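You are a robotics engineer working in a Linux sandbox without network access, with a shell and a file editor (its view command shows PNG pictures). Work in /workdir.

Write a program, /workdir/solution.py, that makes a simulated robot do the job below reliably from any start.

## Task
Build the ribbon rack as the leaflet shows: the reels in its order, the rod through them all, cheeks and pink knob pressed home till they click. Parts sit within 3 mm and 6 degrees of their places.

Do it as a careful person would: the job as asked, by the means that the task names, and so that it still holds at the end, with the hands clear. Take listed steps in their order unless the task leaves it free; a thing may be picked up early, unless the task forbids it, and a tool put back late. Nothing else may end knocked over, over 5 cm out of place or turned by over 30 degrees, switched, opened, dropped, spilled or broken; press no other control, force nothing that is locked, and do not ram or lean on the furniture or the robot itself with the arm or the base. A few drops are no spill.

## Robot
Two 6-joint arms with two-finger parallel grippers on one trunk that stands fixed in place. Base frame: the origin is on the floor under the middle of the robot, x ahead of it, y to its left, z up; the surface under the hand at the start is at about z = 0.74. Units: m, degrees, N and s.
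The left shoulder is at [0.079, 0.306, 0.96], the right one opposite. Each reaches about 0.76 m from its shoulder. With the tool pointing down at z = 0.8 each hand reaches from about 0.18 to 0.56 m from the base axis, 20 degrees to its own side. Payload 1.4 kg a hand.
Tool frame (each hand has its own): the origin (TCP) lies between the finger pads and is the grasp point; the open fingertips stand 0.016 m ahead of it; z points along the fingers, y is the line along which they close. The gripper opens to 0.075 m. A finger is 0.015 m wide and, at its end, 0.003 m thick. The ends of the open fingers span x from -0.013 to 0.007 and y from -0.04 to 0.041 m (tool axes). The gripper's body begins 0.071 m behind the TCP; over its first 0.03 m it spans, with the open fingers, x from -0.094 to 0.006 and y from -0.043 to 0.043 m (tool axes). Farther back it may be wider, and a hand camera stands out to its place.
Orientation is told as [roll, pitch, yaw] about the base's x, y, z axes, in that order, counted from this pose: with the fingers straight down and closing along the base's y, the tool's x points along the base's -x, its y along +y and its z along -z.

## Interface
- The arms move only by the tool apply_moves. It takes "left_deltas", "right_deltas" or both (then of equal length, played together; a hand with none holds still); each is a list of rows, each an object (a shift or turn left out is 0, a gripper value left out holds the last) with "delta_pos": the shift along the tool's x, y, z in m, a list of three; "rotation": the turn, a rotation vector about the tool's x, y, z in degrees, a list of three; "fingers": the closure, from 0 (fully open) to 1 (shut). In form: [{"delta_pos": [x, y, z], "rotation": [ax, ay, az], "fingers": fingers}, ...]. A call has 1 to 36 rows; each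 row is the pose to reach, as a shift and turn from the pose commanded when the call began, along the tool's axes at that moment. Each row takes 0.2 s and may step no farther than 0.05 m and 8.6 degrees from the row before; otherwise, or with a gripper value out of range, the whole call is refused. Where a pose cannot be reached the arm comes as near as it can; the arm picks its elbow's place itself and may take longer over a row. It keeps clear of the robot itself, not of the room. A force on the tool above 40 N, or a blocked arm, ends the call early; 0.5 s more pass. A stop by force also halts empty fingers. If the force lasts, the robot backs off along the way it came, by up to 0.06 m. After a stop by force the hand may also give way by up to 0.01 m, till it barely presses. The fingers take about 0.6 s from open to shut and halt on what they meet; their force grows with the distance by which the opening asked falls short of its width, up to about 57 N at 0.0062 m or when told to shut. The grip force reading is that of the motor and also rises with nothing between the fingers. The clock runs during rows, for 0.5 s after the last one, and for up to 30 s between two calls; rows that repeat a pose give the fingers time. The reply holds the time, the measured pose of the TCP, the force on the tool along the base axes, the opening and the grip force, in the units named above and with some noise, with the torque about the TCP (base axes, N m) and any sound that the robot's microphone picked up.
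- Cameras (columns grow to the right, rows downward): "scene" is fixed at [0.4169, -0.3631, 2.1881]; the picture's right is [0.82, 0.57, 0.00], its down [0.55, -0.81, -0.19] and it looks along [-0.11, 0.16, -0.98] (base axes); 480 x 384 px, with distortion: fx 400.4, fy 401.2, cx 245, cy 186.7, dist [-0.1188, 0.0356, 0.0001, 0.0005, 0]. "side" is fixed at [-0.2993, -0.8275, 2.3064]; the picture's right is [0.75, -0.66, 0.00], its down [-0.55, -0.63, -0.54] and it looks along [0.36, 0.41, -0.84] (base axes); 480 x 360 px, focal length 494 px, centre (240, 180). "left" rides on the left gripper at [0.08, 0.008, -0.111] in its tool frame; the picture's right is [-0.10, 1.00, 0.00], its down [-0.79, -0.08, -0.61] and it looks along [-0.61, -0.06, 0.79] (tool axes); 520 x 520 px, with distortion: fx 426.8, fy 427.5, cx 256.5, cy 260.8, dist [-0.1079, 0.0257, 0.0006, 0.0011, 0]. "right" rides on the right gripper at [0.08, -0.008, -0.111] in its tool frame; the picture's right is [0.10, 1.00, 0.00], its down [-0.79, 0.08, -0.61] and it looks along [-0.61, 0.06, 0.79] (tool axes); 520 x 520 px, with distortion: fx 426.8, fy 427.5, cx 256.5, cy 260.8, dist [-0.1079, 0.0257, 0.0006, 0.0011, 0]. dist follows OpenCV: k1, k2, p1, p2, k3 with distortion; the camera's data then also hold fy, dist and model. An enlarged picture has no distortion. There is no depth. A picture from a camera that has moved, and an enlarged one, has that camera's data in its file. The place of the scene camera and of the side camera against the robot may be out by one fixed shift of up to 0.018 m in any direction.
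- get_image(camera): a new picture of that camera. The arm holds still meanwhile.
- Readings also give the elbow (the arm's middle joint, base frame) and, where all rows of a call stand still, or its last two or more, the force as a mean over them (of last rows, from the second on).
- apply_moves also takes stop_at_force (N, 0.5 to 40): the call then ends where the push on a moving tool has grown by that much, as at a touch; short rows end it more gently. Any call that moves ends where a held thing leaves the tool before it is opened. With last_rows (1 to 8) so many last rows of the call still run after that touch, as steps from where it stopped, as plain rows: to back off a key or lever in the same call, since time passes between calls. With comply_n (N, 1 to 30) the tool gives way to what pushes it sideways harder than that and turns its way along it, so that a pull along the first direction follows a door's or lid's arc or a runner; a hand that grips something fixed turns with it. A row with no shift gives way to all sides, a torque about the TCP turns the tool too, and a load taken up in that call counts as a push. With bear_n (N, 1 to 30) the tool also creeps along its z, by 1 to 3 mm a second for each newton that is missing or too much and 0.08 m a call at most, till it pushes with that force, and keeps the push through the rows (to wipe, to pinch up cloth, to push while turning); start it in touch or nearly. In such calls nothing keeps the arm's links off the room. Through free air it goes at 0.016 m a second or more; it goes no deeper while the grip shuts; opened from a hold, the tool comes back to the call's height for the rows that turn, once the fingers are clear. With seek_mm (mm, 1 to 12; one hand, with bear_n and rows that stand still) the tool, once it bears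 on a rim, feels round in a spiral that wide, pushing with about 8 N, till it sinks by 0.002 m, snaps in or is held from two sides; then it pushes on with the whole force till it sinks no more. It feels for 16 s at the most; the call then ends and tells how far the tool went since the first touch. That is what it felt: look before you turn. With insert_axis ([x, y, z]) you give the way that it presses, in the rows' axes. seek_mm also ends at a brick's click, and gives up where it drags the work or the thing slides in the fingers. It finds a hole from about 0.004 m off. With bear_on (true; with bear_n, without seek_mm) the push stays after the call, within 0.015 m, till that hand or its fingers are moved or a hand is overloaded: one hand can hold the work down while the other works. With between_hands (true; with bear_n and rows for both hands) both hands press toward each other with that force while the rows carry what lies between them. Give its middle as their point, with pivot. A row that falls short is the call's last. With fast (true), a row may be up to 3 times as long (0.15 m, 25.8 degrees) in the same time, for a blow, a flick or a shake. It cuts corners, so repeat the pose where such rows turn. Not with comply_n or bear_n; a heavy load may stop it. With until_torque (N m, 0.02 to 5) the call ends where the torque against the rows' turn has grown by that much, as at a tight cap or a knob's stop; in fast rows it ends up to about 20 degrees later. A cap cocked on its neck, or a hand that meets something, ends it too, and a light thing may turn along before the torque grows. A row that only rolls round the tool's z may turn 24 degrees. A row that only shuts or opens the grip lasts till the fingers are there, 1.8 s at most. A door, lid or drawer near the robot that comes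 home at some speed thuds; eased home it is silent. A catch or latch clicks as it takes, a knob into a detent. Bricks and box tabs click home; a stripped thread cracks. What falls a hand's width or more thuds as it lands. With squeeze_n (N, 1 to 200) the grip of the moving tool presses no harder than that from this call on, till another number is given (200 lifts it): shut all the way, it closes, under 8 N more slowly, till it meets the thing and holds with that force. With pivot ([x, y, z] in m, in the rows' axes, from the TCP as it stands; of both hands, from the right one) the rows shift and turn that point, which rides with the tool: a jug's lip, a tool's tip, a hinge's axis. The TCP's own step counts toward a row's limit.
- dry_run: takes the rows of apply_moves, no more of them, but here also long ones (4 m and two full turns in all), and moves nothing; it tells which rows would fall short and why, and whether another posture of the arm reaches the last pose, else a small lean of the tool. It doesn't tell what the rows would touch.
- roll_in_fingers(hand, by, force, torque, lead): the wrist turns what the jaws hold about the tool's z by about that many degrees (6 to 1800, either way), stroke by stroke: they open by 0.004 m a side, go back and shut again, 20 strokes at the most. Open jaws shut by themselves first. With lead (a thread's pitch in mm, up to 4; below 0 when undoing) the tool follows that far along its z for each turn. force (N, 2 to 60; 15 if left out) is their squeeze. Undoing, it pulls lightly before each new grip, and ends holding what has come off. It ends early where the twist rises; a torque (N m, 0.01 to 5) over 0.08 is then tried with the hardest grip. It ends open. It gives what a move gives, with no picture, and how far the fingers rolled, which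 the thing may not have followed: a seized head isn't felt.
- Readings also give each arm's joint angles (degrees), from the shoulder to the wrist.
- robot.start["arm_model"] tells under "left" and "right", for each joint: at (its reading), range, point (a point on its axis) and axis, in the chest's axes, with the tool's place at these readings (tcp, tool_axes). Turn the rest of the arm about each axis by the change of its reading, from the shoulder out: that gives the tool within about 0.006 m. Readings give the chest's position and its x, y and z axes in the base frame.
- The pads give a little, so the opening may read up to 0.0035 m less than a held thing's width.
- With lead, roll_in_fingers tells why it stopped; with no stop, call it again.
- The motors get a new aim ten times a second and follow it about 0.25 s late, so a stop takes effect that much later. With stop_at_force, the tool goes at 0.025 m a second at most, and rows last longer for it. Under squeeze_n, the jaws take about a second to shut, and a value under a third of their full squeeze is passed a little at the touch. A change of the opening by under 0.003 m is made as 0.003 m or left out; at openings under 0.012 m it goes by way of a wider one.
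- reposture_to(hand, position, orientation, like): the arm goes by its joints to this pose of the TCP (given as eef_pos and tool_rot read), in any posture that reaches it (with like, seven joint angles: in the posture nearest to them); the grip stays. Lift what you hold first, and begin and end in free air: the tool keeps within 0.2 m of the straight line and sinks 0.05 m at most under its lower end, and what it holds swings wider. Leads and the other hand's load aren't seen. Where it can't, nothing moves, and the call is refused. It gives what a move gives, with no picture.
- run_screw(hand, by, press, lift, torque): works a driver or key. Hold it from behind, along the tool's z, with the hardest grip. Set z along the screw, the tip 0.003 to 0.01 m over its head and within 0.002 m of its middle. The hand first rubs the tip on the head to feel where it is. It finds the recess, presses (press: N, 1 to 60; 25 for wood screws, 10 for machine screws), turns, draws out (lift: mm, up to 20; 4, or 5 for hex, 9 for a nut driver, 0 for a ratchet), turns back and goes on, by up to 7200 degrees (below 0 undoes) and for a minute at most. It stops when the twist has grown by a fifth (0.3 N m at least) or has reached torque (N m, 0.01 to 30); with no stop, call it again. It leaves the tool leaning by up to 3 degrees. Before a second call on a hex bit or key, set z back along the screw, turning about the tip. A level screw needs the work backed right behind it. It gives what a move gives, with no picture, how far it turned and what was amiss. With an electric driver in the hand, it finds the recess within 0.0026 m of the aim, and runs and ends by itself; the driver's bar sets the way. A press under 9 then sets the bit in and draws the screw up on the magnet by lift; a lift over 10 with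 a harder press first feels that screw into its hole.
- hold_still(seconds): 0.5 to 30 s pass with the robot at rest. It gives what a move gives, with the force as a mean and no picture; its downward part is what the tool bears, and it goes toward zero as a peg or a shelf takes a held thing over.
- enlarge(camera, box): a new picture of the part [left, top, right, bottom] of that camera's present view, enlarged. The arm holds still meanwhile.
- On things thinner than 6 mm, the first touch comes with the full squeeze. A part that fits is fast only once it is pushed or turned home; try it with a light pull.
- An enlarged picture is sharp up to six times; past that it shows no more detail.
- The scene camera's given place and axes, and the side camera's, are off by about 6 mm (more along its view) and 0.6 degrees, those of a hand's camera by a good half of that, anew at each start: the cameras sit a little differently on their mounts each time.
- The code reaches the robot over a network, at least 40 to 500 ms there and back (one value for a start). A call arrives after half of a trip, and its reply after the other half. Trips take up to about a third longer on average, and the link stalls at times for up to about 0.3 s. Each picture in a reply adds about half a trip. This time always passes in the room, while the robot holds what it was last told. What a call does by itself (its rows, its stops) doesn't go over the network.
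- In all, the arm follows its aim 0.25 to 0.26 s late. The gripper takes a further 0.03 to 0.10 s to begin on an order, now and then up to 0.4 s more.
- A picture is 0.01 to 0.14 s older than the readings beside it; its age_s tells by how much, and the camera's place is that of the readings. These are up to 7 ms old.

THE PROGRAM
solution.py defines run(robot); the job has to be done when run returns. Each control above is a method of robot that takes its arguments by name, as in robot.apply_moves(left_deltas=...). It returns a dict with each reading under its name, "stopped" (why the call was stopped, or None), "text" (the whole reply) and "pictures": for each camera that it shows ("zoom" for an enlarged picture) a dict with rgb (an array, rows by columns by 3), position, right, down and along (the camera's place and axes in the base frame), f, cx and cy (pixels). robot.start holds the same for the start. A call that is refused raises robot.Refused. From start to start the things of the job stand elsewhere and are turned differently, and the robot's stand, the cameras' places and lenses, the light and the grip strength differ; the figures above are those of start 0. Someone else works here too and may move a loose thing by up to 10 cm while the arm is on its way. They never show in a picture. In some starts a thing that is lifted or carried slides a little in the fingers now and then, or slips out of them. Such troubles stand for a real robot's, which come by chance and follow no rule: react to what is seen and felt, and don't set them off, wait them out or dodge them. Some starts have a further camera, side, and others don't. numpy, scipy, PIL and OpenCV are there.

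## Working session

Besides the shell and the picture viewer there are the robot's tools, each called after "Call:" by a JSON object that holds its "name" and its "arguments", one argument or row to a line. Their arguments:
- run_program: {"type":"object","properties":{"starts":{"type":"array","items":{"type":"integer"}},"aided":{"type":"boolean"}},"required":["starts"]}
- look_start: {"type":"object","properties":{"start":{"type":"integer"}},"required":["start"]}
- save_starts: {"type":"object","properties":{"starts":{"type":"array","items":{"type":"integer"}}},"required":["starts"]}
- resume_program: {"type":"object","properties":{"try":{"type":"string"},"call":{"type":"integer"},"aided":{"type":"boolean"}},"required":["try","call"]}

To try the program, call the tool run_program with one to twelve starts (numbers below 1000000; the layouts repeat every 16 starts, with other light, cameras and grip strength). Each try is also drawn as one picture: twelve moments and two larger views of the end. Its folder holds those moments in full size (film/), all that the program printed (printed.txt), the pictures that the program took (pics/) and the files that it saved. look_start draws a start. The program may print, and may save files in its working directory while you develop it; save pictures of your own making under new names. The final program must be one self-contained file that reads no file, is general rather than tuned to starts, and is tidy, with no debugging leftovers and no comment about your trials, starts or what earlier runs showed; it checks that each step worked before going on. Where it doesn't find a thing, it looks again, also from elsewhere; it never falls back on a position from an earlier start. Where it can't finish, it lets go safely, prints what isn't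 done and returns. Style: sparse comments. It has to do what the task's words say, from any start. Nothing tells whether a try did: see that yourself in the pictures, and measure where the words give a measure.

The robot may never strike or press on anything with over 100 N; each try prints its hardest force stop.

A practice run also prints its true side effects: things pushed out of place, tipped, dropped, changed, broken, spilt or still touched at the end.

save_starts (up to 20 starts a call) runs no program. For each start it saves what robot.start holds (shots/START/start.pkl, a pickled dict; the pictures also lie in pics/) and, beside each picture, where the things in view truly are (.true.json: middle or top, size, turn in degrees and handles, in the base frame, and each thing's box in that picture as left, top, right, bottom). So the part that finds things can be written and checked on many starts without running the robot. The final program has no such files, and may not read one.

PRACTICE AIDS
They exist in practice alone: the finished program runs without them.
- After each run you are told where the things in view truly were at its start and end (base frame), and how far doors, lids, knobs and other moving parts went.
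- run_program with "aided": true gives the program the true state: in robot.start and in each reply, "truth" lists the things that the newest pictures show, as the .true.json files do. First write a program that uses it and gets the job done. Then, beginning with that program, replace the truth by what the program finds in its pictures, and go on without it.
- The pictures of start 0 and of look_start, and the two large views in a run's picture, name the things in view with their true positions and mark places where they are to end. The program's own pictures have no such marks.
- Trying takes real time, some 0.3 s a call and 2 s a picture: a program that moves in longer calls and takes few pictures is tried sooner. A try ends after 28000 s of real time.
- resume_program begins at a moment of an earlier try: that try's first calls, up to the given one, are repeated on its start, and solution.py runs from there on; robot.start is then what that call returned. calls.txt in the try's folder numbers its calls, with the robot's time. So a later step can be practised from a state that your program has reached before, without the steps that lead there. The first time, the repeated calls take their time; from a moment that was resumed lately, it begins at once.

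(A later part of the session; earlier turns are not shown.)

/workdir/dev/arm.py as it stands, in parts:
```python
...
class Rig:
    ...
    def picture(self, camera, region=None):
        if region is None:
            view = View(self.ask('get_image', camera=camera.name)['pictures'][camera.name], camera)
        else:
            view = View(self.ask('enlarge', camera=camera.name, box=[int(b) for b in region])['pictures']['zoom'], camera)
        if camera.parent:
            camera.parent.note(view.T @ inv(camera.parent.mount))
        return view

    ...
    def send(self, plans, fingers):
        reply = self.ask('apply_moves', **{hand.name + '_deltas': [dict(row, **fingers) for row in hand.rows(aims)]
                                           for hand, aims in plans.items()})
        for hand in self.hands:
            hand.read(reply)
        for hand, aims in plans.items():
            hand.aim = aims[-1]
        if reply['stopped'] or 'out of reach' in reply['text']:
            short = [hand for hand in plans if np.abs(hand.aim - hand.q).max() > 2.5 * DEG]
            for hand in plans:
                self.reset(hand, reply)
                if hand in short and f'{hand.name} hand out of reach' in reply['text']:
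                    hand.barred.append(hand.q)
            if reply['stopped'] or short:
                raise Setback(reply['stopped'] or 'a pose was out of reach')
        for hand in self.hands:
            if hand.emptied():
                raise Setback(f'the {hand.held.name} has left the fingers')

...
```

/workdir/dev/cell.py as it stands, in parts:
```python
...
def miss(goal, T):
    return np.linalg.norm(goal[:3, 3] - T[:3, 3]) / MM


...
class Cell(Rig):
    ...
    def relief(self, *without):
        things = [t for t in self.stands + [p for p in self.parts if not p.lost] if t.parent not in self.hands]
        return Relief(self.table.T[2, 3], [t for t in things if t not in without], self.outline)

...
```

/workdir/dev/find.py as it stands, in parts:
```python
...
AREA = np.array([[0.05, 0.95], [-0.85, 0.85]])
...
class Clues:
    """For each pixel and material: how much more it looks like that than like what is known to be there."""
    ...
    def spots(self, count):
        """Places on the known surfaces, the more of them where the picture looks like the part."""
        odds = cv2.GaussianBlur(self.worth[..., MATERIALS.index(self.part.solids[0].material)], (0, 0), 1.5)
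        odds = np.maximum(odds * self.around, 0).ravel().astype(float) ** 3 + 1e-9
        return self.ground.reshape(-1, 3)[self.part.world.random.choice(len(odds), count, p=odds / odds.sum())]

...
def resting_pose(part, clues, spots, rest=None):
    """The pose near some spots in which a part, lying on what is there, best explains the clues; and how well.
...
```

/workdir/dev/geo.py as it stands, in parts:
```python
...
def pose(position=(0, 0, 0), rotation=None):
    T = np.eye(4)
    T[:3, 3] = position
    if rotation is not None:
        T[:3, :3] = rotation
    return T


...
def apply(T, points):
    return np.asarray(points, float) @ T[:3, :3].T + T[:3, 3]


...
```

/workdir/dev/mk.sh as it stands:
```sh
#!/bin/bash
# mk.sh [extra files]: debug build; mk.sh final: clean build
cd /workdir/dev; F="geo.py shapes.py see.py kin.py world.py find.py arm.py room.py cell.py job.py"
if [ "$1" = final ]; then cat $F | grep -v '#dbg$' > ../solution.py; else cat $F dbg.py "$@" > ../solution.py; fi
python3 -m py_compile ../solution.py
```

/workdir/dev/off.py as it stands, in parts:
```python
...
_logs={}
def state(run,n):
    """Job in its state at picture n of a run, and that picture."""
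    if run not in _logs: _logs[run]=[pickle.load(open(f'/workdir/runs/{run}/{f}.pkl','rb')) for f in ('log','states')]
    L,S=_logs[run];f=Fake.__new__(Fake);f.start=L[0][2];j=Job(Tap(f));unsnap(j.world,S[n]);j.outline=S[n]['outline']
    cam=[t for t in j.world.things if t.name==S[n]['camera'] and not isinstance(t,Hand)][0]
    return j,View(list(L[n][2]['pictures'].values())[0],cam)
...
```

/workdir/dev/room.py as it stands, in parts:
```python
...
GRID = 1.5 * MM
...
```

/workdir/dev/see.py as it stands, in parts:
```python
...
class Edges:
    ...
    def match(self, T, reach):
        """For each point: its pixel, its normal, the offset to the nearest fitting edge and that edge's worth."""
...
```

Call:
{"name": "run_program", "arguments": {
  "starts": [87,88,89,90,91,92,93,94,95,96,97,98]
}}

```text
start 87: the program ran to its end; ended at 667 s after 333 calls; force stops 0; side effects: none; picture: runs/038_start87/film.png
truly, at the start (base frame, m): ribbon rack base middle [0.518, -0.138, 0.759], turned -84.0 degrees; red ribbon reel middle [0.512, -0.533, 0.775], turned 1.0 degrees; yellow ribbon reel middle [0.392, -0.499, 0.775], turned 1.0 degrees; green ribbon reel middle [0.511, -0.383, 0.775], turned 1.0 degrees; blue ribbon reel middle [0.391, -0.419, 0.775], turned 1.0 degrees; purple ribbon reel middle [0.511, -0.458, 0.775], turned 1.0 degrees; rack rod middle [0.364, 0.163, 0.774], turned 5.0 degrees; rack cheek middle [0.51, 0.223, 0.782], turned -85.0 degrees; rack cheek middle [0.519, 0.123, 0.782], turned -85.0 degrees; end knob middle [0.449, 0.107, 0.764], turned 5.0 degrees; ribbon rack reel parts board middle [0.451, -0.458, 0.754], turned -89.0 degrees; ribbon rack frame parts board middle [0.455, 0.168, 0.756], turned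 -85.0 degrees
truly, at the end (base frame, m): ribbon rack base middle [0.428, -0.138, 0.759], turned -84.0 degrees; red ribbon reel middle [0.421, -0.069, 0.787], turned 5.0 degrees; yellow ribbon reel middle [0.424, -0.104, 0.787], turned -174.0 degrees; green ribbon reel middle [0.428, -0.137, 0.787], turned 7.0 degrees; blue ribbon reel middle [0.431, -0.171, 0.787], turned 7.0 degrees; purple ribbon reel middle [0.435, -0.205, 0.787], turned 7.0 degrees; rack rod middle [0.427, -0.135, 0.79], turned 6.0 degrees; rack cheek middle [0.418, -0.049, 0.78], turned -85.0 degrees; rack cheek middle [0.437, -0.226, 0.78], turned -83.0 degrees; end knob middle [0.439, -0.243, 0.79], turned -174.0 degrees; ribbon rack reel parts board middle [0.453, -0.459, 0.754], turned -89.0 degrees
The rack is built.

start 88: the program ran to its end; ended at 632 s after 312 calls; force stops 0; side effects: none; picture: runs/038_start88/film.png
truly, at the start (base frame, m): ribbon rack base middle [0.484, -0.051, 0.759], turned -92.0 degrees; red ribbon reel middle [0.517, -0.417, 0.775], turned -7.0 degrees; yellow ribbon reel middle [0.403, -0.367, 0.775], turned -7.0 degrees; green ribbon reel middle [0.536, -0.269, 0.775], turned -6.0 degrees; blue ribbon reel middle [0.413, -0.288, 0.775], turned -7.0 degrees; purple ribbon reel middle [0.527, -0.343, 0.775], turned -7.0 degrees; rack rod middle [0.401, 0.249, 0.774], turned 6.0 degrees; rack cheek middle [0.546, 0.31, 0.782], turned -84.0 degrees; rack cheek middle [0.556, 0.211, 0.782], turned -84.0 degrees; end knob middle [0.486, 0.194, 0.764], turned 6.0 degrees; ribbon rack frame parts board middle [0.491, 0.254, 0.756], turned -84.0 degrees; ribbon rack reel parts board middle [0.467, -0.335, 0.754], turned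 -97.0 degrees
truly, at the end (base frame, m): ribbon rack base middle [0.381, -0.036, 0.759], turned -91.0 degrees; red ribbon reel middle [0.382, 0.032, 0.787], turned 0.0 degrees; yellow ribbon reel middle [0.381, -0.002, 0.787], turned -1.0 degrees; green ribbon reel middle [0.381, -0.036, 0.787], turned -1.0 degrees; blue ribbon reel middle [0.381, -0.07, 0.787], turned -1.0 degrees; purple ribbon reel middle [0.381, -0.104, 0.787], turned -1.0 degrees; rack rod middle [0.381, -0.033, 0.79], turned 0.0 degrees; rack cheek middle [0.382, 0.053, 0.78], turned -91.0 degrees; rack cheek middle [0.38, -0.125, 0.78], turned -90.0 degrees; end knob middle [0.38, -0.143, 0.79], turned 179.0 degrees; ribbon rack reel parts board middle [0.469, -0.336, 0.754], turned -97.0 degrees; ribbon rack frame parts board middle [0.491, 0.255, 0.756], turned -84.0 degrees
The rack is built.

start 89: the program ran to its end; ended at 1387 s after 578 calls; force stops 0; side effects: none; picture: runs/038_start89/film.png
truly, at the start (base frame, m): ribbon rack base middle [0.421, -0.127, 0.759], turned -102.0 degrees; red ribbon reel middle [0.477, -0.507, 0.775], turned 5.0 degrees; yellow ribbon reel middle [0.355, -0.481, 0.775], turned 5.0 degrees; green ribbon reel middle [0.466, -0.357, 0.775], turned 5.0 degrees; blue ribbon reel middle [0.349, -0.402, 0.775], turned 5.0 degrees; purple ribbon reel middle [0.471, -0.432, 0.775], turned 5.0 degrees; rack rod middle [0.35, 0.182, 0.774], turned -2.0 degrees; rack cheek middle [0.502, 0.222, 0.782], turned -92.0 degrees; rack cheek middle [0.499, 0.123, 0.782], turned -92.0 degrees; end knob middle [0.426, 0.115, 0.764], turned -2.0 degrees; ribbon rack frame parts board middle [0.441, 0.175, 0.756], turned -92.0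 degrees; ribbon rack reel parts board middle [0.412, -0.437, 0.754], turned -86.0 degrees
truly, at the end (base frame, m): ribbon rack base middle [0.42, -0.131, 0.759], turned -80.0 degrees; red ribbon reel middle [0.409, -0.064, 0.787], turned 10.0 degrees; yellow ribbon reel middle [0.414, -0.097, 0.787], turned 10.0 degrees; green ribbon reel middle [0.42, -0.131, 0.787], turned 10.0 degrees; blue ribbon reel middle [0.426, -0.164, 0.787], turned 10.0 degrees; purple ribbon reel middle [0.432, -0.199, 0.787], turned 10.0 degrees; rack rod middle [0.42, -0.127, 0.79], turned 10.0 degrees; rack cheek middle [0.405, -0.043, 0.78], turned -81.0 degrees; rack cheek middle [0.435, -0.219, 0.78], turned -80.0 degrees; end knob middle [0.274, 0.061, 0.752], turned -128.0 degrees; ribbon rack reel parts board middle [0.412, -0.437, 0.754], turned -86.0 degrees
Setback: the knob is not where it was
Setback: the knob is nowhere to be seen
Setback: the knob is nowhere to be seen
Setback: the knob is nowhere to be seen
Setback: the knob is nowhere to be seen
Setback: the knob is nowhere to be seen
Not fitted: knob

start 90: the program ran to its end; ended at 664 s after 321 calls; force stops 0; side effects: none; picture: runs/038_start90/film.png
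truly, at the start (base frame, m): ribbon rack base middle [0.514, -0.039, 0.759], turned -104.0 degrees; red ribbon reel middle [0.528, -0.416, 0.775], turned 1.0 degrees; yellow ribbon reel middle [0.407, -0.384, 0.775], turned 1.0 degrees; green ribbon reel middle [0.525, -0.266, 0.775], turned 2.0 degrees; blue ribbon reel middle [0.406, -0.304, 0.775], turned 2.0 degrees; purple ribbon reel middle [0.526, -0.341, 0.775], turned 1.0 degrees; rack rod middle [0.394, 0.301, 0.774], turned -4.0 degrees; rack cheek middle [0.547, 0.337, 0.782], turned -94.0 degrees; rack cheek middle [0.541, 0.238, 0.782], turned -94.0 degrees; end knob middle [0.469, 0.232, 0.764], turned -4.0 degrees; ribbon rack reel parts board middle [0.467, -0.342, 0.754], turned -89.0 degrees; ribbon rack frame parts board middle [0.484, 0.291, 0.756], turned -94.0 degrees
truly, at the end (base frame, m): ribbon rack base middle [0.389, -0.012, 0.759], turned -89.0 degrees; red ribbon reel middle [0.388, 0.056, 0.787], turned 1.0 degrees; yellow ribbon reel middle [0.388, 0.022, 0.787], turned -178.0 degrees; green ribbon reel middle [0.389, -0.012, 0.787], turned -178.0 degrees; blue ribbon reel middle [0.39, -0.046, 0.787], turned -179.0 degrees; purple ribbon reel middle [0.391, -0.081, 0.787], turned -179.0 degrees; rack rod middle [0.389, -0.009, 0.79], turned 1.0 degrees; rack cheek middle [0.387, 0.077, 0.78], turned -89.0 degrees; rack cheek middle [0.391, -0.101, 0.78], turned -89.0 degrees; end knob middle [0.392, -0.118, 0.79], turned 1.0 degrees; ribbon rack reel parts board middle [0.468, -0.342, 0.754], turned -89.0 degrees; ribbon rack frame parts board middle [0.484, 0.291, 0.756], turned -94.0 degrees
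The rack is built.

start 91: the program ran to its end; ended at 701 s after 300 calls; force stops 0; side effects: none; picture: runs/038_start91/film.png
truly, at the start (base frame, m): ribbon rack base middle [0.514, 0.024, 0.759], turned -88.0 degrees; red ribbon reel middle [0.515, -0.368, 0.775], turned -6.0 degrees; yellow ribbon reel middle [0.399, -0.321, 0.775], turned -6.0 degrees; green ribbon reel middle [0.53, -0.218, 0.775], turned -5.0 degrees; blue ribbon reel middle [0.407, -0.241, 0.775], turned -5.0 degrees; purple ribbon reel middle [0.523, -0.293, 0.775], turned -6.0 degrees; rack rod middle [0.392, 0.306, 0.774], turned 18.0 degrees; rack cheek middle [0.522, 0.396, 0.782], turned -72.0 degrees; rack cheek middle [0.552, 0.301, 0.782], turned -72.0 degrees; end knob middle [0.487, 0.269, 0.764], turned 18.0 degrees; ribbon rack frame parts board middle [0.48, 0.33, 0.756], turned -72.0 degrees; ribbon rack reel parts board middle [0.463, -0.287, 0.754], turned -96.0 degrees
truly, at the end (base frame, m): ribbon rack base middle [0.387, 0.018, 0.759], turned -90.0 degrees; red ribbon reel middle [0.387, 0.086, 0.787], turned 0.0 degrees; yellow ribbon reel middle [0.387, 0.052, 0.787], turned 178.0 degrees; green ribbon reel middle [0.387, 0.018, 0.787], turned 1.0 degrees; blue ribbon reel middle [0.387, -0.016, 0.787], turned -180.0 degrees; purple ribbon reel middle [0.386, -0.051, 0.787], turned 179.0 degrees; rack rod middle [0.387, 0.021, 0.79], turned 0.0 degrees; rack cheek middle [0.387, 0.107, 0.78], turned -91.0 degrees; rack cheek middle [0.386, -0.071, 0.78], turned -90.0 degrees; end knob middle [0.386, -0.088, 0.79], turned 0.0 degrees; ribbon rack frame parts board middle [0.48, 0.33, 0.756], turned -72.0 degrees; ribbon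 rack reel parts board middle [0.464, -0.287, 0.754], turned -96.0 degrees
Setback: the base is not where it was
The rack is built.

start 92: the program ran to its end; ended at 797 s after 366 calls; force stops 0; side effects: none; picture: runs/038_start92/film.png
truly, at the start (base frame, m): ribbon rack base middle [0.42, 0.016, 0.759], turned -96.0 degrees; red ribbon reel middle [0.444, -0.368, 0.775], turned 3.0 degrees; yellow ribbon reel middle [0.322, -0.339, 0.775], turned 3.0 degrees; green ribbon reel middle [0.436, -0.218, 0.775], turned 4.0 degrees; blue ribbon reel middle [0.318, -0.259, 0.775], turned 3.0 degrees; purple ribbon reel middle [0.44, -0.293, 0.775], turned 3.0 degrees; rack rod middle [0.263, 0.322, 0.774], turned -5.0 degrees; rack cheek middle [0.417, 0.357, 0.782], turned -95.0 degrees; rack cheek middle [0.409, 0.257, 0.782], turned -95.0 degrees; end knob middle [0.337, 0.253, 0.764], turned -4.0 degrees; ribbon rack reel parts board middle [0.38, -0.296, 0.754], turned -87.0 degrees; ribbon rack frame parts board middle [0.353, 0.312, 0.756], turned -95.0 degrees; leaflet middle [0.703, -0.017, 0.873], turned -79.0 degrees
truly, at the end (base frame, m): ribbon rack base middle [0.379, 0.014, 0.759], turned -86.0 degrees; red ribbon reel middle [0.374, 0.081, 0.787], turned 5.0 degrees; yellow ribbon reel middle [0.376, 0.047, 0.787], turned 4.0 degrees; green ribbon reel middle [0.379, 0.013, 0.787], turned 5.0 degrees; blue ribbon reel middle [0.381, -0.021, 0.787], turned 4.0 degrees; purple ribbon reel middle [0.384, -0.055, 0.787], turned 4.0 degrees; rack rod middle [0.379, 0.016, 0.79], turned 4.0 degrees; rack cheek middle [0.372, 0.102, 0.78], turned -87.0 degrees; rack cheek middle [0.385, -0.075, 0.78], turned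 -85.0 degrees; end knob middle [0.387, -0.092, 0.79], turned 4.0 degrees; ribbon rack frame parts board middle [0.353, 0.313, 0.756], turned -95.0 degrees; ribbon rack reel parts board middle [0.381, -0.296, 0.754], turned -87.0 degrees; doll quilt middle [0.591, -0.532, 0.759], its own corners [[0.567, -0.575, 0.741], [0.502, -0.521, 0.741], [0.722, -0.533, 0.741], [0.674, -0.647, 0.741]], 26% lying open
Setback: the fingers missed the knob
The rack is built.

start 93: the program ran to its end; ended at 699 s after 348 calls; force stops 0; side effects: none; picture: runs/038_start93/film.png
truly, at the start (base frame, m): ribbon rack base middle [0.418, 0.056, 0.759], turned -87.0 degrees; red ribbon reel middle [0.429, -0.339, 0.775], turned -2.0 degrees; yellow ribbon reel middle [0.31, -0.3, 0.775], turned -2.0 degrees; green ribbon reel middle [0.435, -0.189, 0.775], turned -1.0 degrees; blue ribbon reel middle [0.313, -0.22, 0.775], turned -2.0 degrees; purple ribbon reel middle [0.432, -0.264, 0.775], turned -2.0 degrees; rack rod middle [0.283, 0.368, 0.774], turned 13.0 degrees; rack cheek middle [0.42, 0.447, 0.782], turned -77.0 degrees; rack cheek middle [0.442, 0.349, 0.782], turned -77.0 degrees; end knob middle [0.374, 0.323, 0.764], turned 13.0 degrees; ribbon rack frame parts board middle [0.373, 0.385, 0.756], turned -77.0 degrees; ribbon rack reel parts board middle [0.372, -0.262, 0.754], turned -92.0 degrees; leaflet middle [0.714, 0.03, 0.873], turned -106.0 degrees
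truly, at the end (base frame, m): ribbon rack base middle [0.367, -0.014, 0.759], turned -82.0 degrees; red ribbon reel middle [0.357, 0.053, 0.787], turned -173.0 degrees; yellow ribbon reel middle [0.362, 0.02, 0.787], turned -172.0 degrees; green ribbon reel middle [0.367, -0.014, 0.787], turned -172.0 degrees; blue ribbon reel middle [0.371, -0.047, 0.787], turned -172.0 degrees; purple ribbon reel middle [0.376, -0.082, 0.787], turned -172.0 degrees; rack rod middle [0.366, -0.011, 0.79], turned -172.0 degrees; rack cheek middle [0.354, 0.074, 0.78], turned -83.0 degrees; rack cheek middle [0.379, -0.102, 0.78], turned -82.0 degrees; end knob middle [0.381, -0.119, 0.79], turned -172.0 degrees; ribbon rack frame parts board middle [0.373, 0.385, 0.756], turned -77.0 degrees; ribbon rack reel parts board middle [0.372, -0.271, 0.754], turned -91.0 degrees; doll quilt middle [0.591, -0.482, 0.759], its own corners [[0.567, -0.525, 0.741], [0.502, -0.471, 0.741], [0.722, -0.483, 0.741], [0.674, -0.597, 0.741]], 26% lying open
The rack is built.

start 94: the program ran to its end; ended at 779 s after 308 calls; force stops 0; side effects: none; picture: runs/038_start94/film.png
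truly, at the start (base frame, m): ribbon rack base middle [0.47, 0.022, 0.759], turned -84.0 degrees; red ribbon reel middle [0.484, -0.377, 0.775], turned 5.0 degrees; yellow ribbon reel middle [0.361, -0.352, 0.775], turned 5.0 degrees; green ribbon reel middle [0.471, -0.227, 0.775], turned 6.0 degrees; blue ribbon reel middle [0.354, -0.273, 0.775], turned 5.0 degrees; purple ribbon reel middle [0.478, -0.302, 0.775], turned 5.0 degrees; rack rod middle [0.352, 0.316, 0.774], turned 8.0 degrees; rack cheek middle [0.495, 0.384, 0.782], turned -82.0 degrees; rack cheek middle [0.509, 0.285, 0.782], turned -82.0 degrees; end knob middle [0.439, 0.265, 0.764], turned 8.0 degrees; ribbon rack reel parts board middle [0.418, -0.307, 0.754], turned -85.0 degrees; ribbon rack frame parts board middle [0.443, 0.326, 0.756], turned -82.0 degrees
truly, at the end (base frame, m): ribbon rack base middle [0.355, -0.002, 0.759], turned -84.0 degrees; red ribbon reel middle [0.348, 0.067, 0.787], turned -174.0 degrees; yellow ribbon reel middle [0.351, 0.033, 0.787], turned -174.0 degrees; green ribbon reel middle [0.355, -0.001, 0.787], turned -174.0 degrees; blue ribbon reel middle [0.359, -0.035, 0.787], turned 7.0 degrees; purple ribbon reel middle [0.363, -0.069, 0.787], turned 8.0 degrees; rack rod middle [0.355, 0.001, 0.79], turned 6.0 degrees; rack cheek middle [0.346, 0.087, 0.78], turned -85.0 degrees; rack cheek middle [0.365, -0.09, 0.78], turned -84.0 degrees; end knob middle [0.367, -0.107, 0.79], turned 6.0 degrees; ribbon rack reel parts board middle [0.418, -0.307, 0.754], turned -85.0 degrees; ribbon rack frame parts board middle [0.443, 0.326, 0.756], turned -82.0 degrees; doll quilt middle [0.641, -0.532, 0.759], its own corners [[0.617, -0.575, 0.741], [0.552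, -0.521, 0.741], [0.772, -0.533, 0.741], [0.724, -0.647, 0.741]], 26% lying open
The rack is built.

start 95: the program ran to its end; ended at 773 s after 309 calls; force stops 0; side effects: none; picture: runs/038_start95/film.png
truly, at the start (base frame, m): ribbon rack base middle [0.49, -0.061, 0.759], turned -108.0 degrees; red ribbon reel middle [0.521, -0.424, 0.775], turned -2.0 degrees; yellow ribbon reel middle [0.403, -0.384, 0.775], turned -2.0 degrees; green ribbon reel middle [0.527, -0.274, 0.775], turned -2.0 degrees; blue ribbon reel middle [0.406, -0.304, 0.775], turned -2.0 degrees; purple ribbon reel middle [0.524, -0.349, 0.775], turned -2.0 degrees; rack rod middle [0.391, 0.297, 0.774], turned -11.0 degrees; rack cheek middle [0.548, 0.313, 0.782], turned -101.0 degrees; rack cheek middle [0.529, 0.215, 0.782], turned -101.0 degrees; end knob middle [0.456, 0.219, 0.764], turned -11.0 degrees; ribbon rack frame parts board middle [0.48, 0.276, 0.756], turned -101.0 degrees; ribbon rack reel parts board middle [0.464, -0.347, 0.754], turned -92.0 degrees
truly, at the end (base frame, m): ribbon rack base middle [0.394, 0.01, 0.759], turned -84.0 degrees; red ribbon reel middle [0.388, 0.078, 0.787], turned 6.0 degrees; yellow ribbon reel middle [0.391, 0.044, 0.787], turned 6.0 degrees; green ribbon reel middle [0.395, 0.01, 0.787], turned 6.0 degrees; blue ribbon reel middle [0.398, -0.024, 0.787], turned 6.0 degrees; purple ribbon reel middle [0.401, -0.058, 0.787], turned 6.0 degrees; rack rod middle [0.394, 0.013, 0.79], turned 6.0 degrees; rack cheek middle [0.386, 0.099, 0.78], turned -85.0 degrees; rack cheek middle [0.403, -0.078, 0.78], turned -84.0 degrees; end knob middle [0.405, -0.095, 0.79], turned -175.0 degrees; ribbon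 rack reel parts board middle [0.465, -0.347, 0.754], turned -92.0 degrees; ribbon rack frame parts board middle [0.48, 0.276, 0.756], turned -101.0 degrees
The rack is built.

start 96: the program ran to its end; ended at 718 s after 333 calls; force stops 0; side effects: none; picture: runs/038_start96/film.png
truly, at the start (base frame, m): ribbon rack base middle [0.454, -0.146, 0.759], turned -90.0 degrees; red ribbon reel middle [0.467, -0.541, 0.775], turned -3.0 degrees; yellow ribbon reel middle [0.349, -0.5, 0.775], turned -3.0 degrees; green ribbon reel middle [0.474, -0.391, 0.775], turned -2.0 degrees; blue ribbon reel middle [0.353, -0.42, 0.775], turned -2.0 degrees; purple ribbon reel middle [0.471, -0.466, 0.775], turned -3.0 degrees; rack rod middle [0.328, 0.223, 0.774], turned -12.0 degrees; rack cheek middle [0.485, 0.237, 0.782], turned -102.0 degrees; rack cheek middle [0.464, 0.139, 0.782], turned -102.0 degrees; end knob middle [0.392, 0.144, 0.764], turned -12.0 degrees; ribbon rack frame parts board middle [0.416, 0.201, 0.756], turned -102.0 degrees; ribbon rack reel parts board middle [0.411, -0.463, 0.754], turned -93.0 degrees; leaflet middle [0.696, -0.125, 0.873], turned -88.0 degrees
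truly, at the end (base frame, m): ribbon rack base middle [0.407, -0.101, 0.759], turned -80.0 degrees; red ribbon reel middle [0.395, -0.033, 0.787], turned 9.0 degrees; yellow ribbon reel middle [0.401, -0.067, 0.787], turned 10.0 degrees; green ribbon reel middle [0.407, -0.101, 0.787], turned 9.0 degrees; blue ribbon reel middle [0.412, -0.135, 0.787], turned 10.0 degrees; purple ribbon reel middle [0.418, -0.168, 0.787], turned 12.0 degrees; rack rod middle [0.406, -0.099, 0.79], turned 10.0 degrees; rack cheek middle [0.392, -0.014, 0.78], turned -80.0 degrees; rack cheek middle [0.421, -0.189, 0.78], turned -80.0 degrees; end knob middle [0.424, -0.206, 0.79], turned -170.0 degrees; ribbon rack reel parts board middle [0.412, -0.463, 0.754], turned -93.0 degrees; ribbon rack frame parts board middle [0.416, 0.201, 0.756], turned -102.0 degrees
The rack is built.

start 97: the program ran to its end; ended at 806 s after 330 calls; force stops 0; side effects: none; picture: runs/038_start97/film.png
truly, at the start (base frame, m): ribbon rack base middle [0.439, 0.073, 0.759], turned -110.0 degrees; red ribbon reel middle [0.49, -0.326, 0.775], turned -1.0 degrees; yellow ribbon reel middle [0.371, -0.289, 0.775], turned -1.0 degrees; green ribbon reel middle [0.493, -0.176, 0.775], turned 0.0 degrees; blue ribbon reel middle [0.372, -0.209, 0.775], turned -1.0 degrees; purple ribbon reel middle [0.491, -0.251, 0.775], turned -1.0 degrees; rack rod middle [0.319, 0.402, 0.774], turned -10.0 degrees; rack cheek middle [0.476, 0.42, 0.782], turned -100.0 degrees; rack cheek middle [0.458, 0.322, 0.782], turned -100.0 degrees; end knob middle [0.385, 0.325, 0.764], turned -10.0 degrees; ribbon rack frame parts board middle [0.408, 0.382, 0.756], turned -100.0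 degrees; ribbon rack reel parts board middle [0.431, -0.25, 0.754], turned -91.0 degrees; doll quilt middle [0.641, -0.482, 0.759], its own corners [[0.617, -0.524, 0.741], [0.552, -0.471, 0.741], [0.773, -0.482, 0.741], [0.725, -0.597, 0.741]], 26% lying open
truly, at the end (base frame, m): ribbon rack base middle [0.366, 0.026, 0.759], turned -77.0 degrees; red ribbon reel middle [0.351, 0.092, 0.787], turned 13.0 degrees; yellow ribbon reel middle [0.359, 0.06, 0.787], turned 13.0 degrees; green ribbon reel middle [0.366, 0.026, 0.787], turned 13.0 degrees; blue ribbon reel middle [0.374, -0.007, 0.787], turned 13.0 degrees; purple ribbon reel middle [0.382, -0.041, 0.787], turned 13.0 degrees; rack rod middle [0.366, 0.029, 0.79], turned 13.0 degrees; rack cheek middle [0.346, 0.113, 0.78], turned -78.0 degrees; rack cheek middle [0.386, -0.061, 0.78], turned -77.0 degrees; end knob middle [0.39, -0.078, 0.79], turned 13.0 degrees; ribbon rack frame parts board middle [0.408, 0.382, 0.756], turned -100.0 degrees; ribbon rack reel parts board middle [0.433, -0.25, 0.754], turned -91.0 degrees; doll quilt middle [0.641, -0.482, 0.759], its own corners [[0.617, -0.524, 0.741], [0.552, -0.471, 0.741], [0.773, -0.482, 0.741], [0.725, -0.597, 0.741]], 26% lying open
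The rack is built.

start 98: the program ran to its end; ended at 652 s after 312 calls; force stops 0; side effects: none; picture: runs/038_start98/film.png
truly, at the start (base frame, m): ribbon rack base middle [0.564, 0.041, 0.759], turned -94.0 degrees; red ribbon reel middle [0.569, -0.336, 0.775], turned 1.0 degrees; yellow ribbon reel middle [0.449, -0.302, 0.775], turned 1.0 degrees; green ribbon reel middle [0.568, -0.186, 0.775], turned 2.0 degrees; blue ribbon reel middle [0.448, -0.222, 0.775], turned 1.0 degrees; purple ribbon reel middle [0.568, -0.261, 0.775], turned 1.0 degrees; rack rod middle [0.422, 0.355, 0.774], turned 6.0 degrees; rack cheek middle [0.568, 0.417, 0.782], turned -84.0 degrees; rack cheek middle [0.578, 0.317, 0.782], turned -84.0 degrees; end knob middle [0.507, 0.3, 0.764], turned 6.0 degrees; ribbon rack frame parts board middle [0.513, 0.361, 0.756], turned -84.0 degrees; ribbon rack reel parts board middle [0.508, -0.262, 0.754], turned -89.0 degrees
truly, at the end (base frame, m): ribbon rack base middle [0.416, 0.022, 0.759], turned -89.0 degrees; red ribbon reel middle [0.415, 0.09, 0.787], turned -1.0 degrees; yellow ribbon reel middle [0.415, 0.056, 0.787], turned 1.0 degrees; green ribbon reel middle [0.416, 0.022, 0.787], turned 1.0 degrees; blue ribbon reel middle [0.416, -0.012, 0.787], turned 1.0 degrees; purple ribbon reel middle [0.417, -0.047, 0.787], turned 1.0 degrees; rack rod middle [0.416, 0.025, 0.79], turned 1.0 degrees; rack cheek middle [0.414, 0.111, 0.78], turned -90.0 degrees; rack cheek middle [0.417, -0.067, 0.78], turned -89.0 degrees; end knob middle [0.418, -0.084, 0.79], turned -179.0 degrees; ribbon rack frame parts board middle [0.513, 0.361, 0.756], turned -84.0 degrees; ribbon rack reel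 parts board middle [0.511, -0.262, 0.754], turned -89.0 degrees
Setback: the base is not where it was
The rack is built.
```

```bash
cd /workdir; ls runs/038_start89 runs/038_start89/film; ls runs/038_start89/pics | grep png | wc -l; awk 'NR>225 && NR<330' runs/038_start89/calls.txt | cut -c1-70 | awk '{printf "%s | ", $0} END{print ""}' | sed 's/apply_moves/mv/g;s/get_image/img/g;s/  */ /g' | cut -c1-3500
```

```text
runs/038_start89:
calls.txt
film
film.png
pics
printed.txt
solution.py

runs/038_start89/film:
00_0s.png
01_49s.png
02_135s.png
03_212s.png
04_335s.png
05_586s.png
06_696s.png
07_856s.png
08_967s.png
09_1032s.png
10_1283s.png
11_1387s.png
302
226 482.8 s img | 227 483.3 s img | 228 486.5 s mv | 229 486.6 s img | 230 487.2 s img | 231 490.5 s mv | 232 490.6 s img | 233 491.2 s img | 234 495.4 s mv | 235 495.5 s img | 236 496.4 s img | 237 500.3 s mv | 238 500.4 s img | 239 501.1 s img | 240 505.4 s mv | 241 505.5 s img | 242 506.4 s img | 243 510.4 s mv | 244 510.4 s img | 245 511.2 s img | 246 515.7 s mv | 247 515.8 s img | 248 516.5 s img | 249 519.8 s mv | 250 519.9 s img | 251 520.5 s img | 252 524.9 s mv | 253 525.0 s img | 254 525.7 s img | 255 529.1 s mv | 256 529.2 s img | 257 530.0 s img | 258 532.4 s mv | 259 533.8 s mv | 260 536.2 s mv | 261 541.9 s mv | 262 545.5 s mv | 263 545.6 s img | 264 551.0 s mv | 265 551.1 s img | 266 553.5 s enlarge | 267 554.0 s img | 268 556.5 s enlarge | 269 556.7 s img | 270 559.1 s enlarge | 271 559.4 s img | 272 559.6 s img | 273 565.3 s mv | 274 565.4 s img | 275 576.9 s mv | 276 577.0 s enlarge | 277 578.7 s enlarge | 278 580.5 s enlarge | 279 581.9 s enlarge | 280 583.6 s enlarge | 281 585.1 s enlarge | 282 586.5 s enlarge | 283 587.8 s enlarge | 284 589.5 s enlarge | 285 590.9 s enlarge | 286 592.5 s enlarge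 | 287 594.7 s enlarge | 288 596.5 s enlarge | 289 597.8 s enlarge | 290 599.6 s enlarge | 291 601.8 s enlarge | 292 603.3 s enlarge | 293 604.7 s enlarge | 294 606.2 s enlarge | 295 607.7 s enlarge | 296 613.7 s mv | 297 613.9 s img | 298 620.8 s mv | 299 625.6 s mv | 300 625.7 s img | 301 631.9 s mv | 302 636.7 s mv | 303 636.8 s img | 304 641.9 s mv | 305 642.0 s img | 306 648.5 s mv | 307 652.5 s mv | 308 652.6 s img | 309 658.5 s mv | 310 662.5 s mv | 311 662.6 s img | 312 667.8 s mv | 313 670.5 s mv | 314 670.5 s img | 315 674.2 s mv | 316 676.9 s mv | 317 677.0 s img | 318 680.7 s mv | 319 684.0 s mv | 320 684.0 s img | 321 688.3 s mv | 322 691.6 s mv | 323 691.7 s img | 324 695.9 s mv | 325 696.0 s img | 326 698.6 s enlarge | 327 699.0 s img | 328 701.5 s enlarge | 329 701.7 s img | 
```

View /workdir/runs/038_start89/film.png

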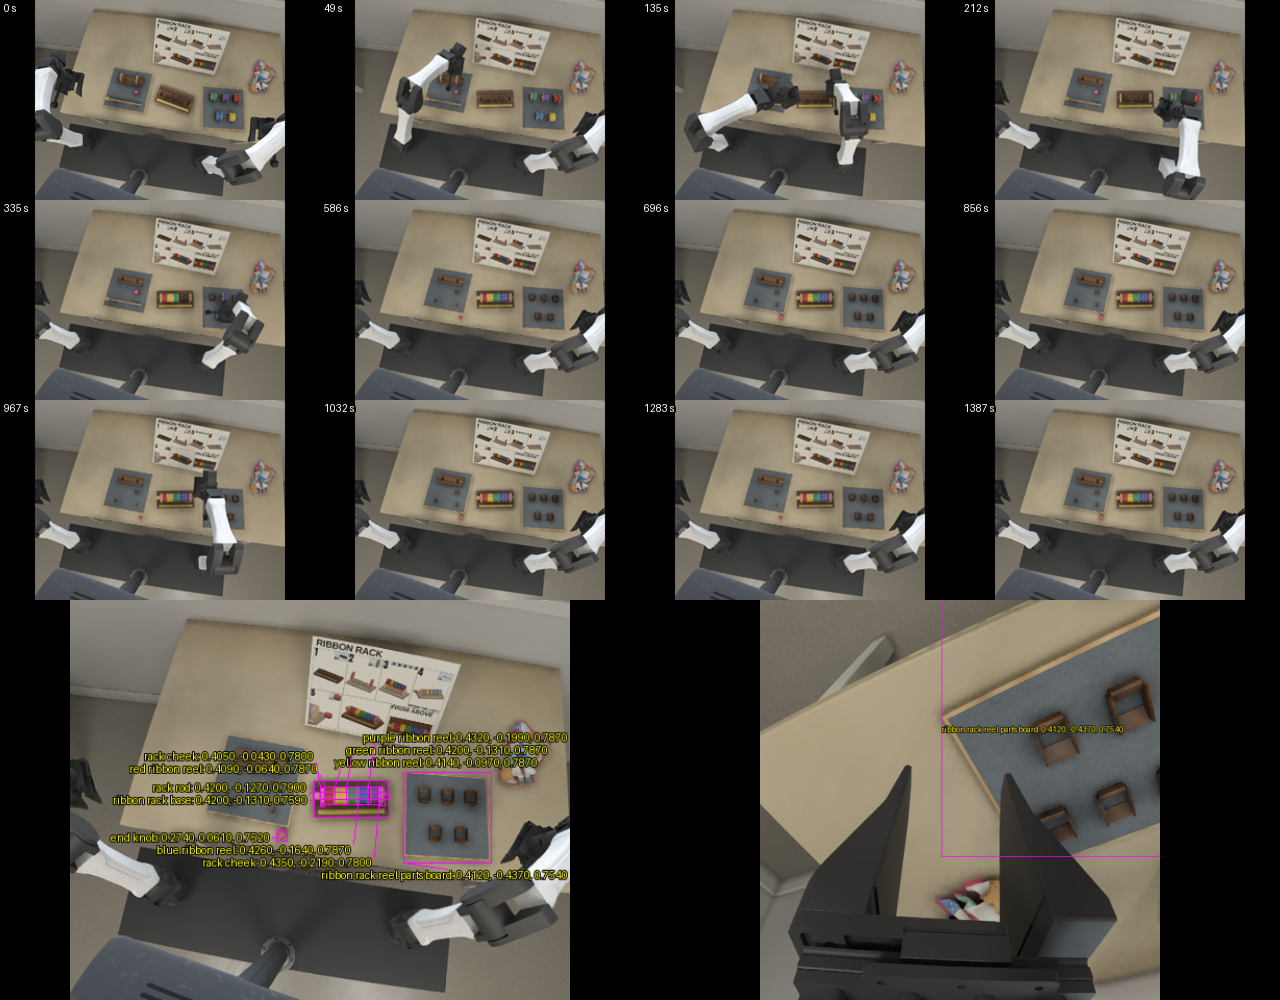

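```bash
cd /workdir && ls runs/038_start89/pics | grep png | awk -F_ '{printf "%s ", $0} END{print ""}' | sed 's/\.png//g' | cut -c1-2600 | fold -w 200 | sed -n '4,9p'; head -3 runs/038_start89/calls.txt; cat mont.py
```

```text
211_right 217_right 220_right 224_right 228_right 230_right 232_right 236_left 238_left 244_left 250_left 252_left 254_left 260_left 262_right 265_right 266_left 268_right 269_left 271_right 272_left 
275_right 276_left 278_right 279_left 281_right 282_left 284_right 285_left 287_right 288_left 290_right 291_left 294_right 295_left 297_right 298_left 304_right 306_scene 307_zoom 308_scene 309_zoom 
310_scene 311_zoom 312_left 313_right 315_right 317_zoom 318_zoom 319_zoom 320_zoom 321_zoom 322_zoom 323_zoom 325_zoom 326_zoom 327_zoom 328_zoom 329_zoom 330_zoom 331_zoom 332_zoom 333_zoom 334_zoom
 335_zoom 336_zoom 337_zoom 339_left 343_right 346_left 348_left 351_right 355_left 358_right 361_left 364_right 367_left 370_scene 371_zoom 372_scene 373_zoom 374_scene 375_zoom 376_left 377_right 37
9_right 381_zoom 382_zoom 383_zoom 384_zoom 385_zoom 386_zoom 387_zoom 388_zoom 389_zoom 390_zoom 391_zoom 392_zoom 394_zoom 395_zoom 396_zoom 397_zoom 398_zoom 399_zoom 400_zoom 401_zoom 403_left 406
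_right 410_left 412_left 415_right 418_left 421_right 424_left 428_right 430_right 433_left 435_scene 436_zoom 437_scene 438_zoom 439_scene 440_zoom 441_left 442_right 444_right 446_zoom 447_zoom 448_
1 2.9 s apply_moves
2 3.0 s get_image
3 4.9 s enlarge
import sys
from PIL import Image
def mont(files,out,cols=3,scale=1):
    ims=[Image.open(f).convert('RGB') for f in files]
    ims=[i.resize((int(i.width*scale),int(i.height*scale)),Image.LANCZOS) for i in ims]
    w=max(i.width for i in ims);h=max(i.height for i in ims)
    rows=(len(ims)+cols-1)//cols
    W=Image.new('RGB',(w*cols,h*rows))
    for k,i in enumerate(ims): W.paste(i,(w*(k%cols),h*(k//cols)))
    W.save(out)
if __name__=='__main__':
    mont(sys.argv[4:],sys.argv[1],int(sys.argv[2]),float(sys.argv[3]))
```

```bash
cd /workdir && P=runs/038_start89/pics; python3 mont.py /tmp/m.png 4 0.6 $P/236_left.png $P/238_left.png $P/244_left.png $P/250_left.png $P/252_left.png $P/304_right.png $P/306_scene.png $P/315_right.png
```

```text
(no output)
```

View /tmp/m.png

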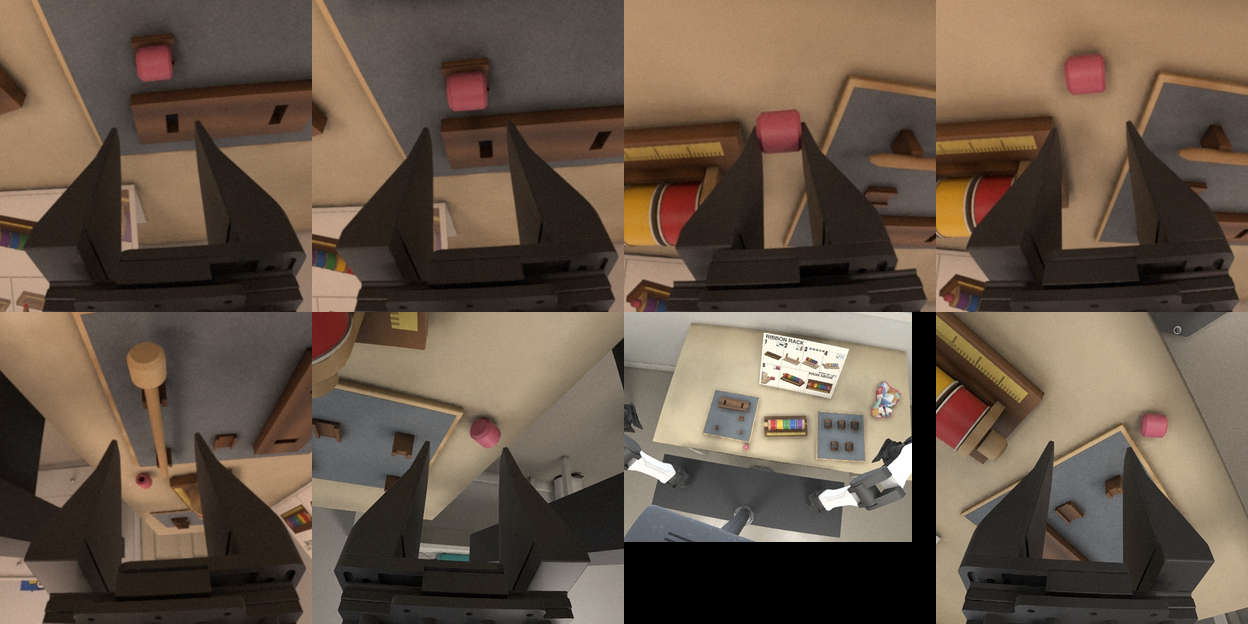

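```bash
cd /workdir && ls runs/038_start92/pics | grep png | sed 's/\.png//g' | tail -75 | tr '\n' ' '
```

```text
218_left 226_scene 227_zoom 228_scene 229_zoom 230_scene 231_zoom 232_left 233_right 235_left 237_left 240_left 242_left 244_left 250_left 256_left 258_left 260_left 266_left 272_left 276_left 278_left 283_left 285_right 288_right 289_left 293_right 294_left 297_right 298_left 301_right 302_left 305_right 306_left 308_right 309_left 312_right 313_left 316_right 317_left 321_right 322_left 325_right 326_left 328_right 329_left 331_right 332_left 334_right 335_left 337_right 338_left 340_right 341_left 344_right 345_left 347_right 348_left 350_right 351_left 357_right 359_right 365_right 367_left 369_left 373_right 374_left 378_right 380_right 384_right 386_right 388_right 404_right 407_left 410_right 
```

```bash
cd /workdir && P=runs/038_start92/pics; python3 mont.py /tmp/m.png 4 0.6 $P/216_left.png $P/218_left.png $P/231_zoom.png $P/235_left.png $P/237_left.png $P/240_left.png $P/242_left.png $P/244_left.png 2>&1 | tail -1; ls $P | grep png | sed 's/\.png//g' | tail -80 | head -8 | tr '\n' ' '
```

```text
202_right 206_right 210_right 214_left 216_left 218_left 226_scene 227_zoom 
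```

View /tmp/m.png

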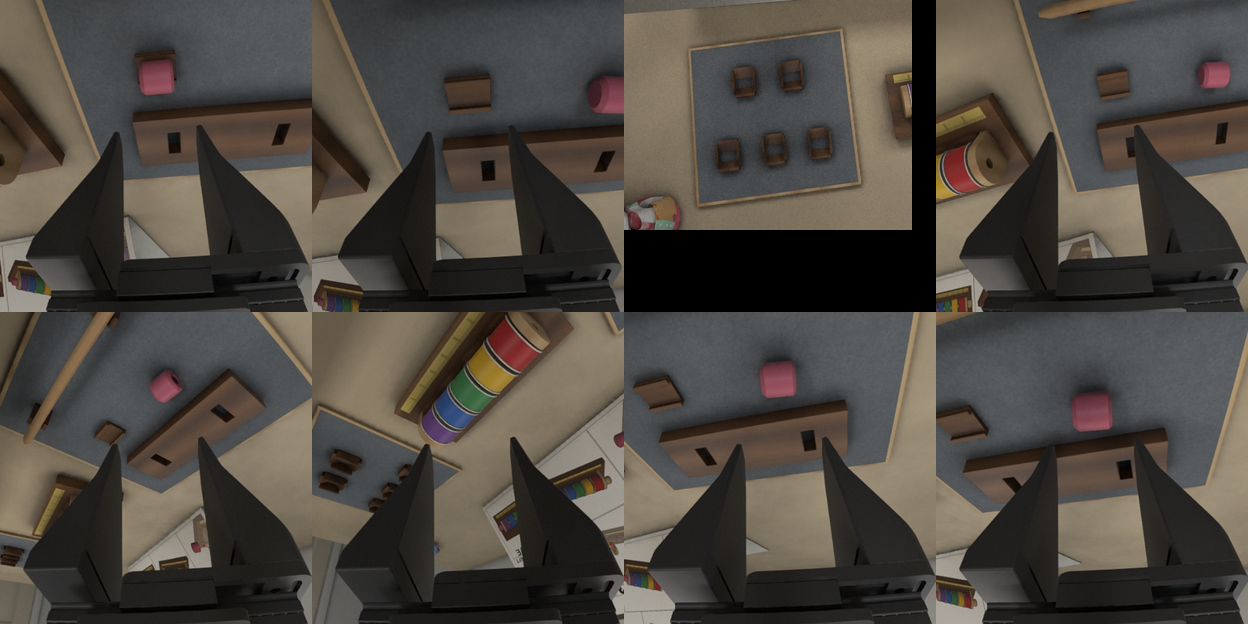

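```bash
cd /workdir/dev && cat mv.sh; echo; cat t33.py | head -40; echo; grep -n around *.py | grep -v '^[te][0-9]' | cut -c1-160; diff <(grep around old/v032/room.py) <(grep around room.py); grep -l "nowhere" ../runs/03[2-5]_start*/out.txt | tr '\n' ' '
```

```text
#!/bin/bash
cd /workdir/dev; export OMP_NUM_THREADS=1; ./mk.sh
python3 t38.py 0 2 > /tmp/m0.txt 2>&1 & python3 t38.py 1 2 > /tmp/m1.txt 2>&1; wait
cat /tmp/m0.txt /tmp/m1.txt | sort -n | grep -v ' ok '

import os;os.environ['NOOV']='1'
import off
from off import *
off._out=open('/dev/null','w') if not os.environ.get('V') else sys.stdout
ims=[]
for a in sys.argv[2:]:
    s,ns=a.split(':');run=s if '_' in s else f'032_start{s}'
    for n in map(int,ns.split(',')):
        j,v=state(run,n);part=[p for p in j.parts if p.lost][0];relief=j.relief();t0=time.time()
        h=v.camera.parent;point=apply(h.T,h.mount[:3,3]+(0.34 if part is j.rod else 0.26)*unit([-0.36,0,1]))
        j.recognise(part,[j.clues(v,point,part)],point)
        print(run,n,part.name,'LOST' if part.lost else (round(float(part.support),2),part.parent.name),part.T[:3,3]*1000,part.T[:3,1]*10,part.T[:3,2]*10,round(time.time()-t0,1),file=sys.stdout,flush=True)
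        im=off._overlay(v,[] if part.lost else [(j.world.edges(v,part),part.on(v.camera))],1.5)
        c=(v.project(apply(inv(v.camera.T),point if part.lost else apply(part.T,part.middle)))*1.5).astype(int).clip(130,650)
        im=im[c[1]-130:c[1]+130,c[0]-130:c[0]+130].copy();cv2.putText(im,f'{s}:{n}',(3,15),0,.5,(0,0,255));ims.append(im)
    off._logs.clear()
while len(ims)%5: ims.append(0*ims[0])
cv2.imwrite(sys.argv[1],np.vstack([np.hstack(ims[k:k+5]) for k in range(0,len(ims),5)])[...,::-1])

find.py:93:        within, self.around = (area[relief.index(self.ground)] for area in (relief.within, relief.around))
find.py:113:        odds = np.maximum(odds * self.around, 0).ravel().astype(float) ** 3 + 1e-9
find.py:147:        scores[~relief.around[relief.index(poses[:, :3, 3])]] = -1
geo.py:98:        for i, (corners, around) in enumerate(zip(hull.simplices, hull.neighbors)):
geo.py:99:            for k, j in enumerate(around):
room.py:35:        self.around = np.max([out - 0.07 * wall[0] for out, wall in zip(outside, walls)], 0) < 0.08
0a1
>         self.around = np.max([out - 0.07 * wall[0] for out, wall in zip(outside, walls)], 0) < 0.08
../runs/032_start55/out.txt ../runs/032_start57/out.txt ../runs/033_start51/out.txt ../runs/033_start60/out.txt ../runs/034_start61/out.txt 
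```

```bash
cd /workdir/dev && ./mk.sh && cat > t42.py <<'E'
import os;os.environ['NOOV']='1'
import off,glob
from off import *
off._out=open('/dev/null','w')
def wide(rel,outline,m):
    x,y=np.meshgrid(*(np.arange(*s,GRID) for s in AREA),indexing='ij');w=ConvexHull(outline).equations
    return np.max([a*x+b*y+c for a,b,c in w],0)<m
k=0
for f in sorted(glob.glob('/workdir/runs/03[2-7]_start*/out.txt')):
    run=f.split('/')[-2];seen=set()
    for l in open(f):
        m=re.match(r'\[(\d+)\] seek (.*?) \[ *(\S+) +(\S+)',l)
        if not m or float(m[3])>450: continue
        n=int(m[1]);j,v=state(run,n)
        if v.camera.name in seen: continue
        seen.add(v.camera.name);k+=1
        if k%2!=int(sys.argv[1]): continue
        tile=np.array([.4,float(m[4].strip(']'))/1000,.74]);out=[]
        for part in (j.rod,j.cheeks[0],j.knob):
            was=part.lost;part.lost=True;r=[]
            stand=min(j.stands,key=lambda s:miss(pose(tile),s.T));rel=j.relief(part)
            for w in (0,1):
                if w: rel.around=wide(rel,j.outline,.12)
                c=[Clues(v,part,stand,rel)];p,s=resting_pose(part,c,c[0].spots(4000));r.append((s,apply(p,part.middle)[:2]*1000))
            part.lost=was
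            if r[1][0]>.15 and np.linalg.norm(r[0][1]-r[1][1])>30: out.append(f'{part.name} {r[0][0]:.2f} {r[0][1]} -> {r[1][0]:.2f} {r[1][1]}')
        print(run,n,v.camera.name,m[2],'|',*out,file=sys.stdout,flush=True)
    off._logs.clear()
E
export OMP_NUM_THREADS=1; (timeout 550 python3 t42.py 0 > /tmp/a0.txt 2>&1 & timeout 550 python3 t42.py 1 > /tmp/a1.txt 2>&1; wait); cat /tmp/a0.txt /tmp/a1.txt | sed 's/ \+/ /g' | cut -c1-170
```

```text
032_start49 235 side left cheek |
032_start51 81 scene left cheek |
032_start55 199 scene yellow reel |
032_start55 227 right yellow reel |
032_start56 282 scene knob |
032_start57 152 scene yellow reel |
032_start57 177 right yellow reel | rod 0.22 [ 521.1 -380.5] -> 0.36 [ 362.7 -161.5]
033_start49 123 scene left cheek |
033_start51 98 side left cheek |
033_start51 143 right left cheek |
033_start59 118 scene left cheek |
033_start60 163 side red reel |
033_start60 181 right red reel |
034_start61 62 side right cheek |
034_start61 109 right right cheek |
032_start49 35 scene right cheek |
032_start49 281 left left cheek | rod 0.38 [ 582.4 -412.5] -> 0.42 [649.3 57.5]
032_start51 118 side left cheek |
032_start55 211 side yellow reel |
032_start55 240 left yellow reel |
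032_start56 417 side knob |
032_start57 164 side yellow reel | rod 0.66 [ 352.8 -113.1] -> 0.80 [ 367.9 -142.9]
032_start57 190 left yellow reel | rod 0.34 [ 444.2 -475.5] -> 0.32 [352.6 232.2]
033_start51 79 scene left cheek |
033_start51 122 left left cheek |
033_start55 223 scene green reel |
033_start60 112 scene red reel |
033_start60 178 left red reel | knob 0.00 [260.6 62.6] -> 0.51 [584.7 122. ]
034_start61 37 scene right cheek |
034_start61 94 left right cheek |
```

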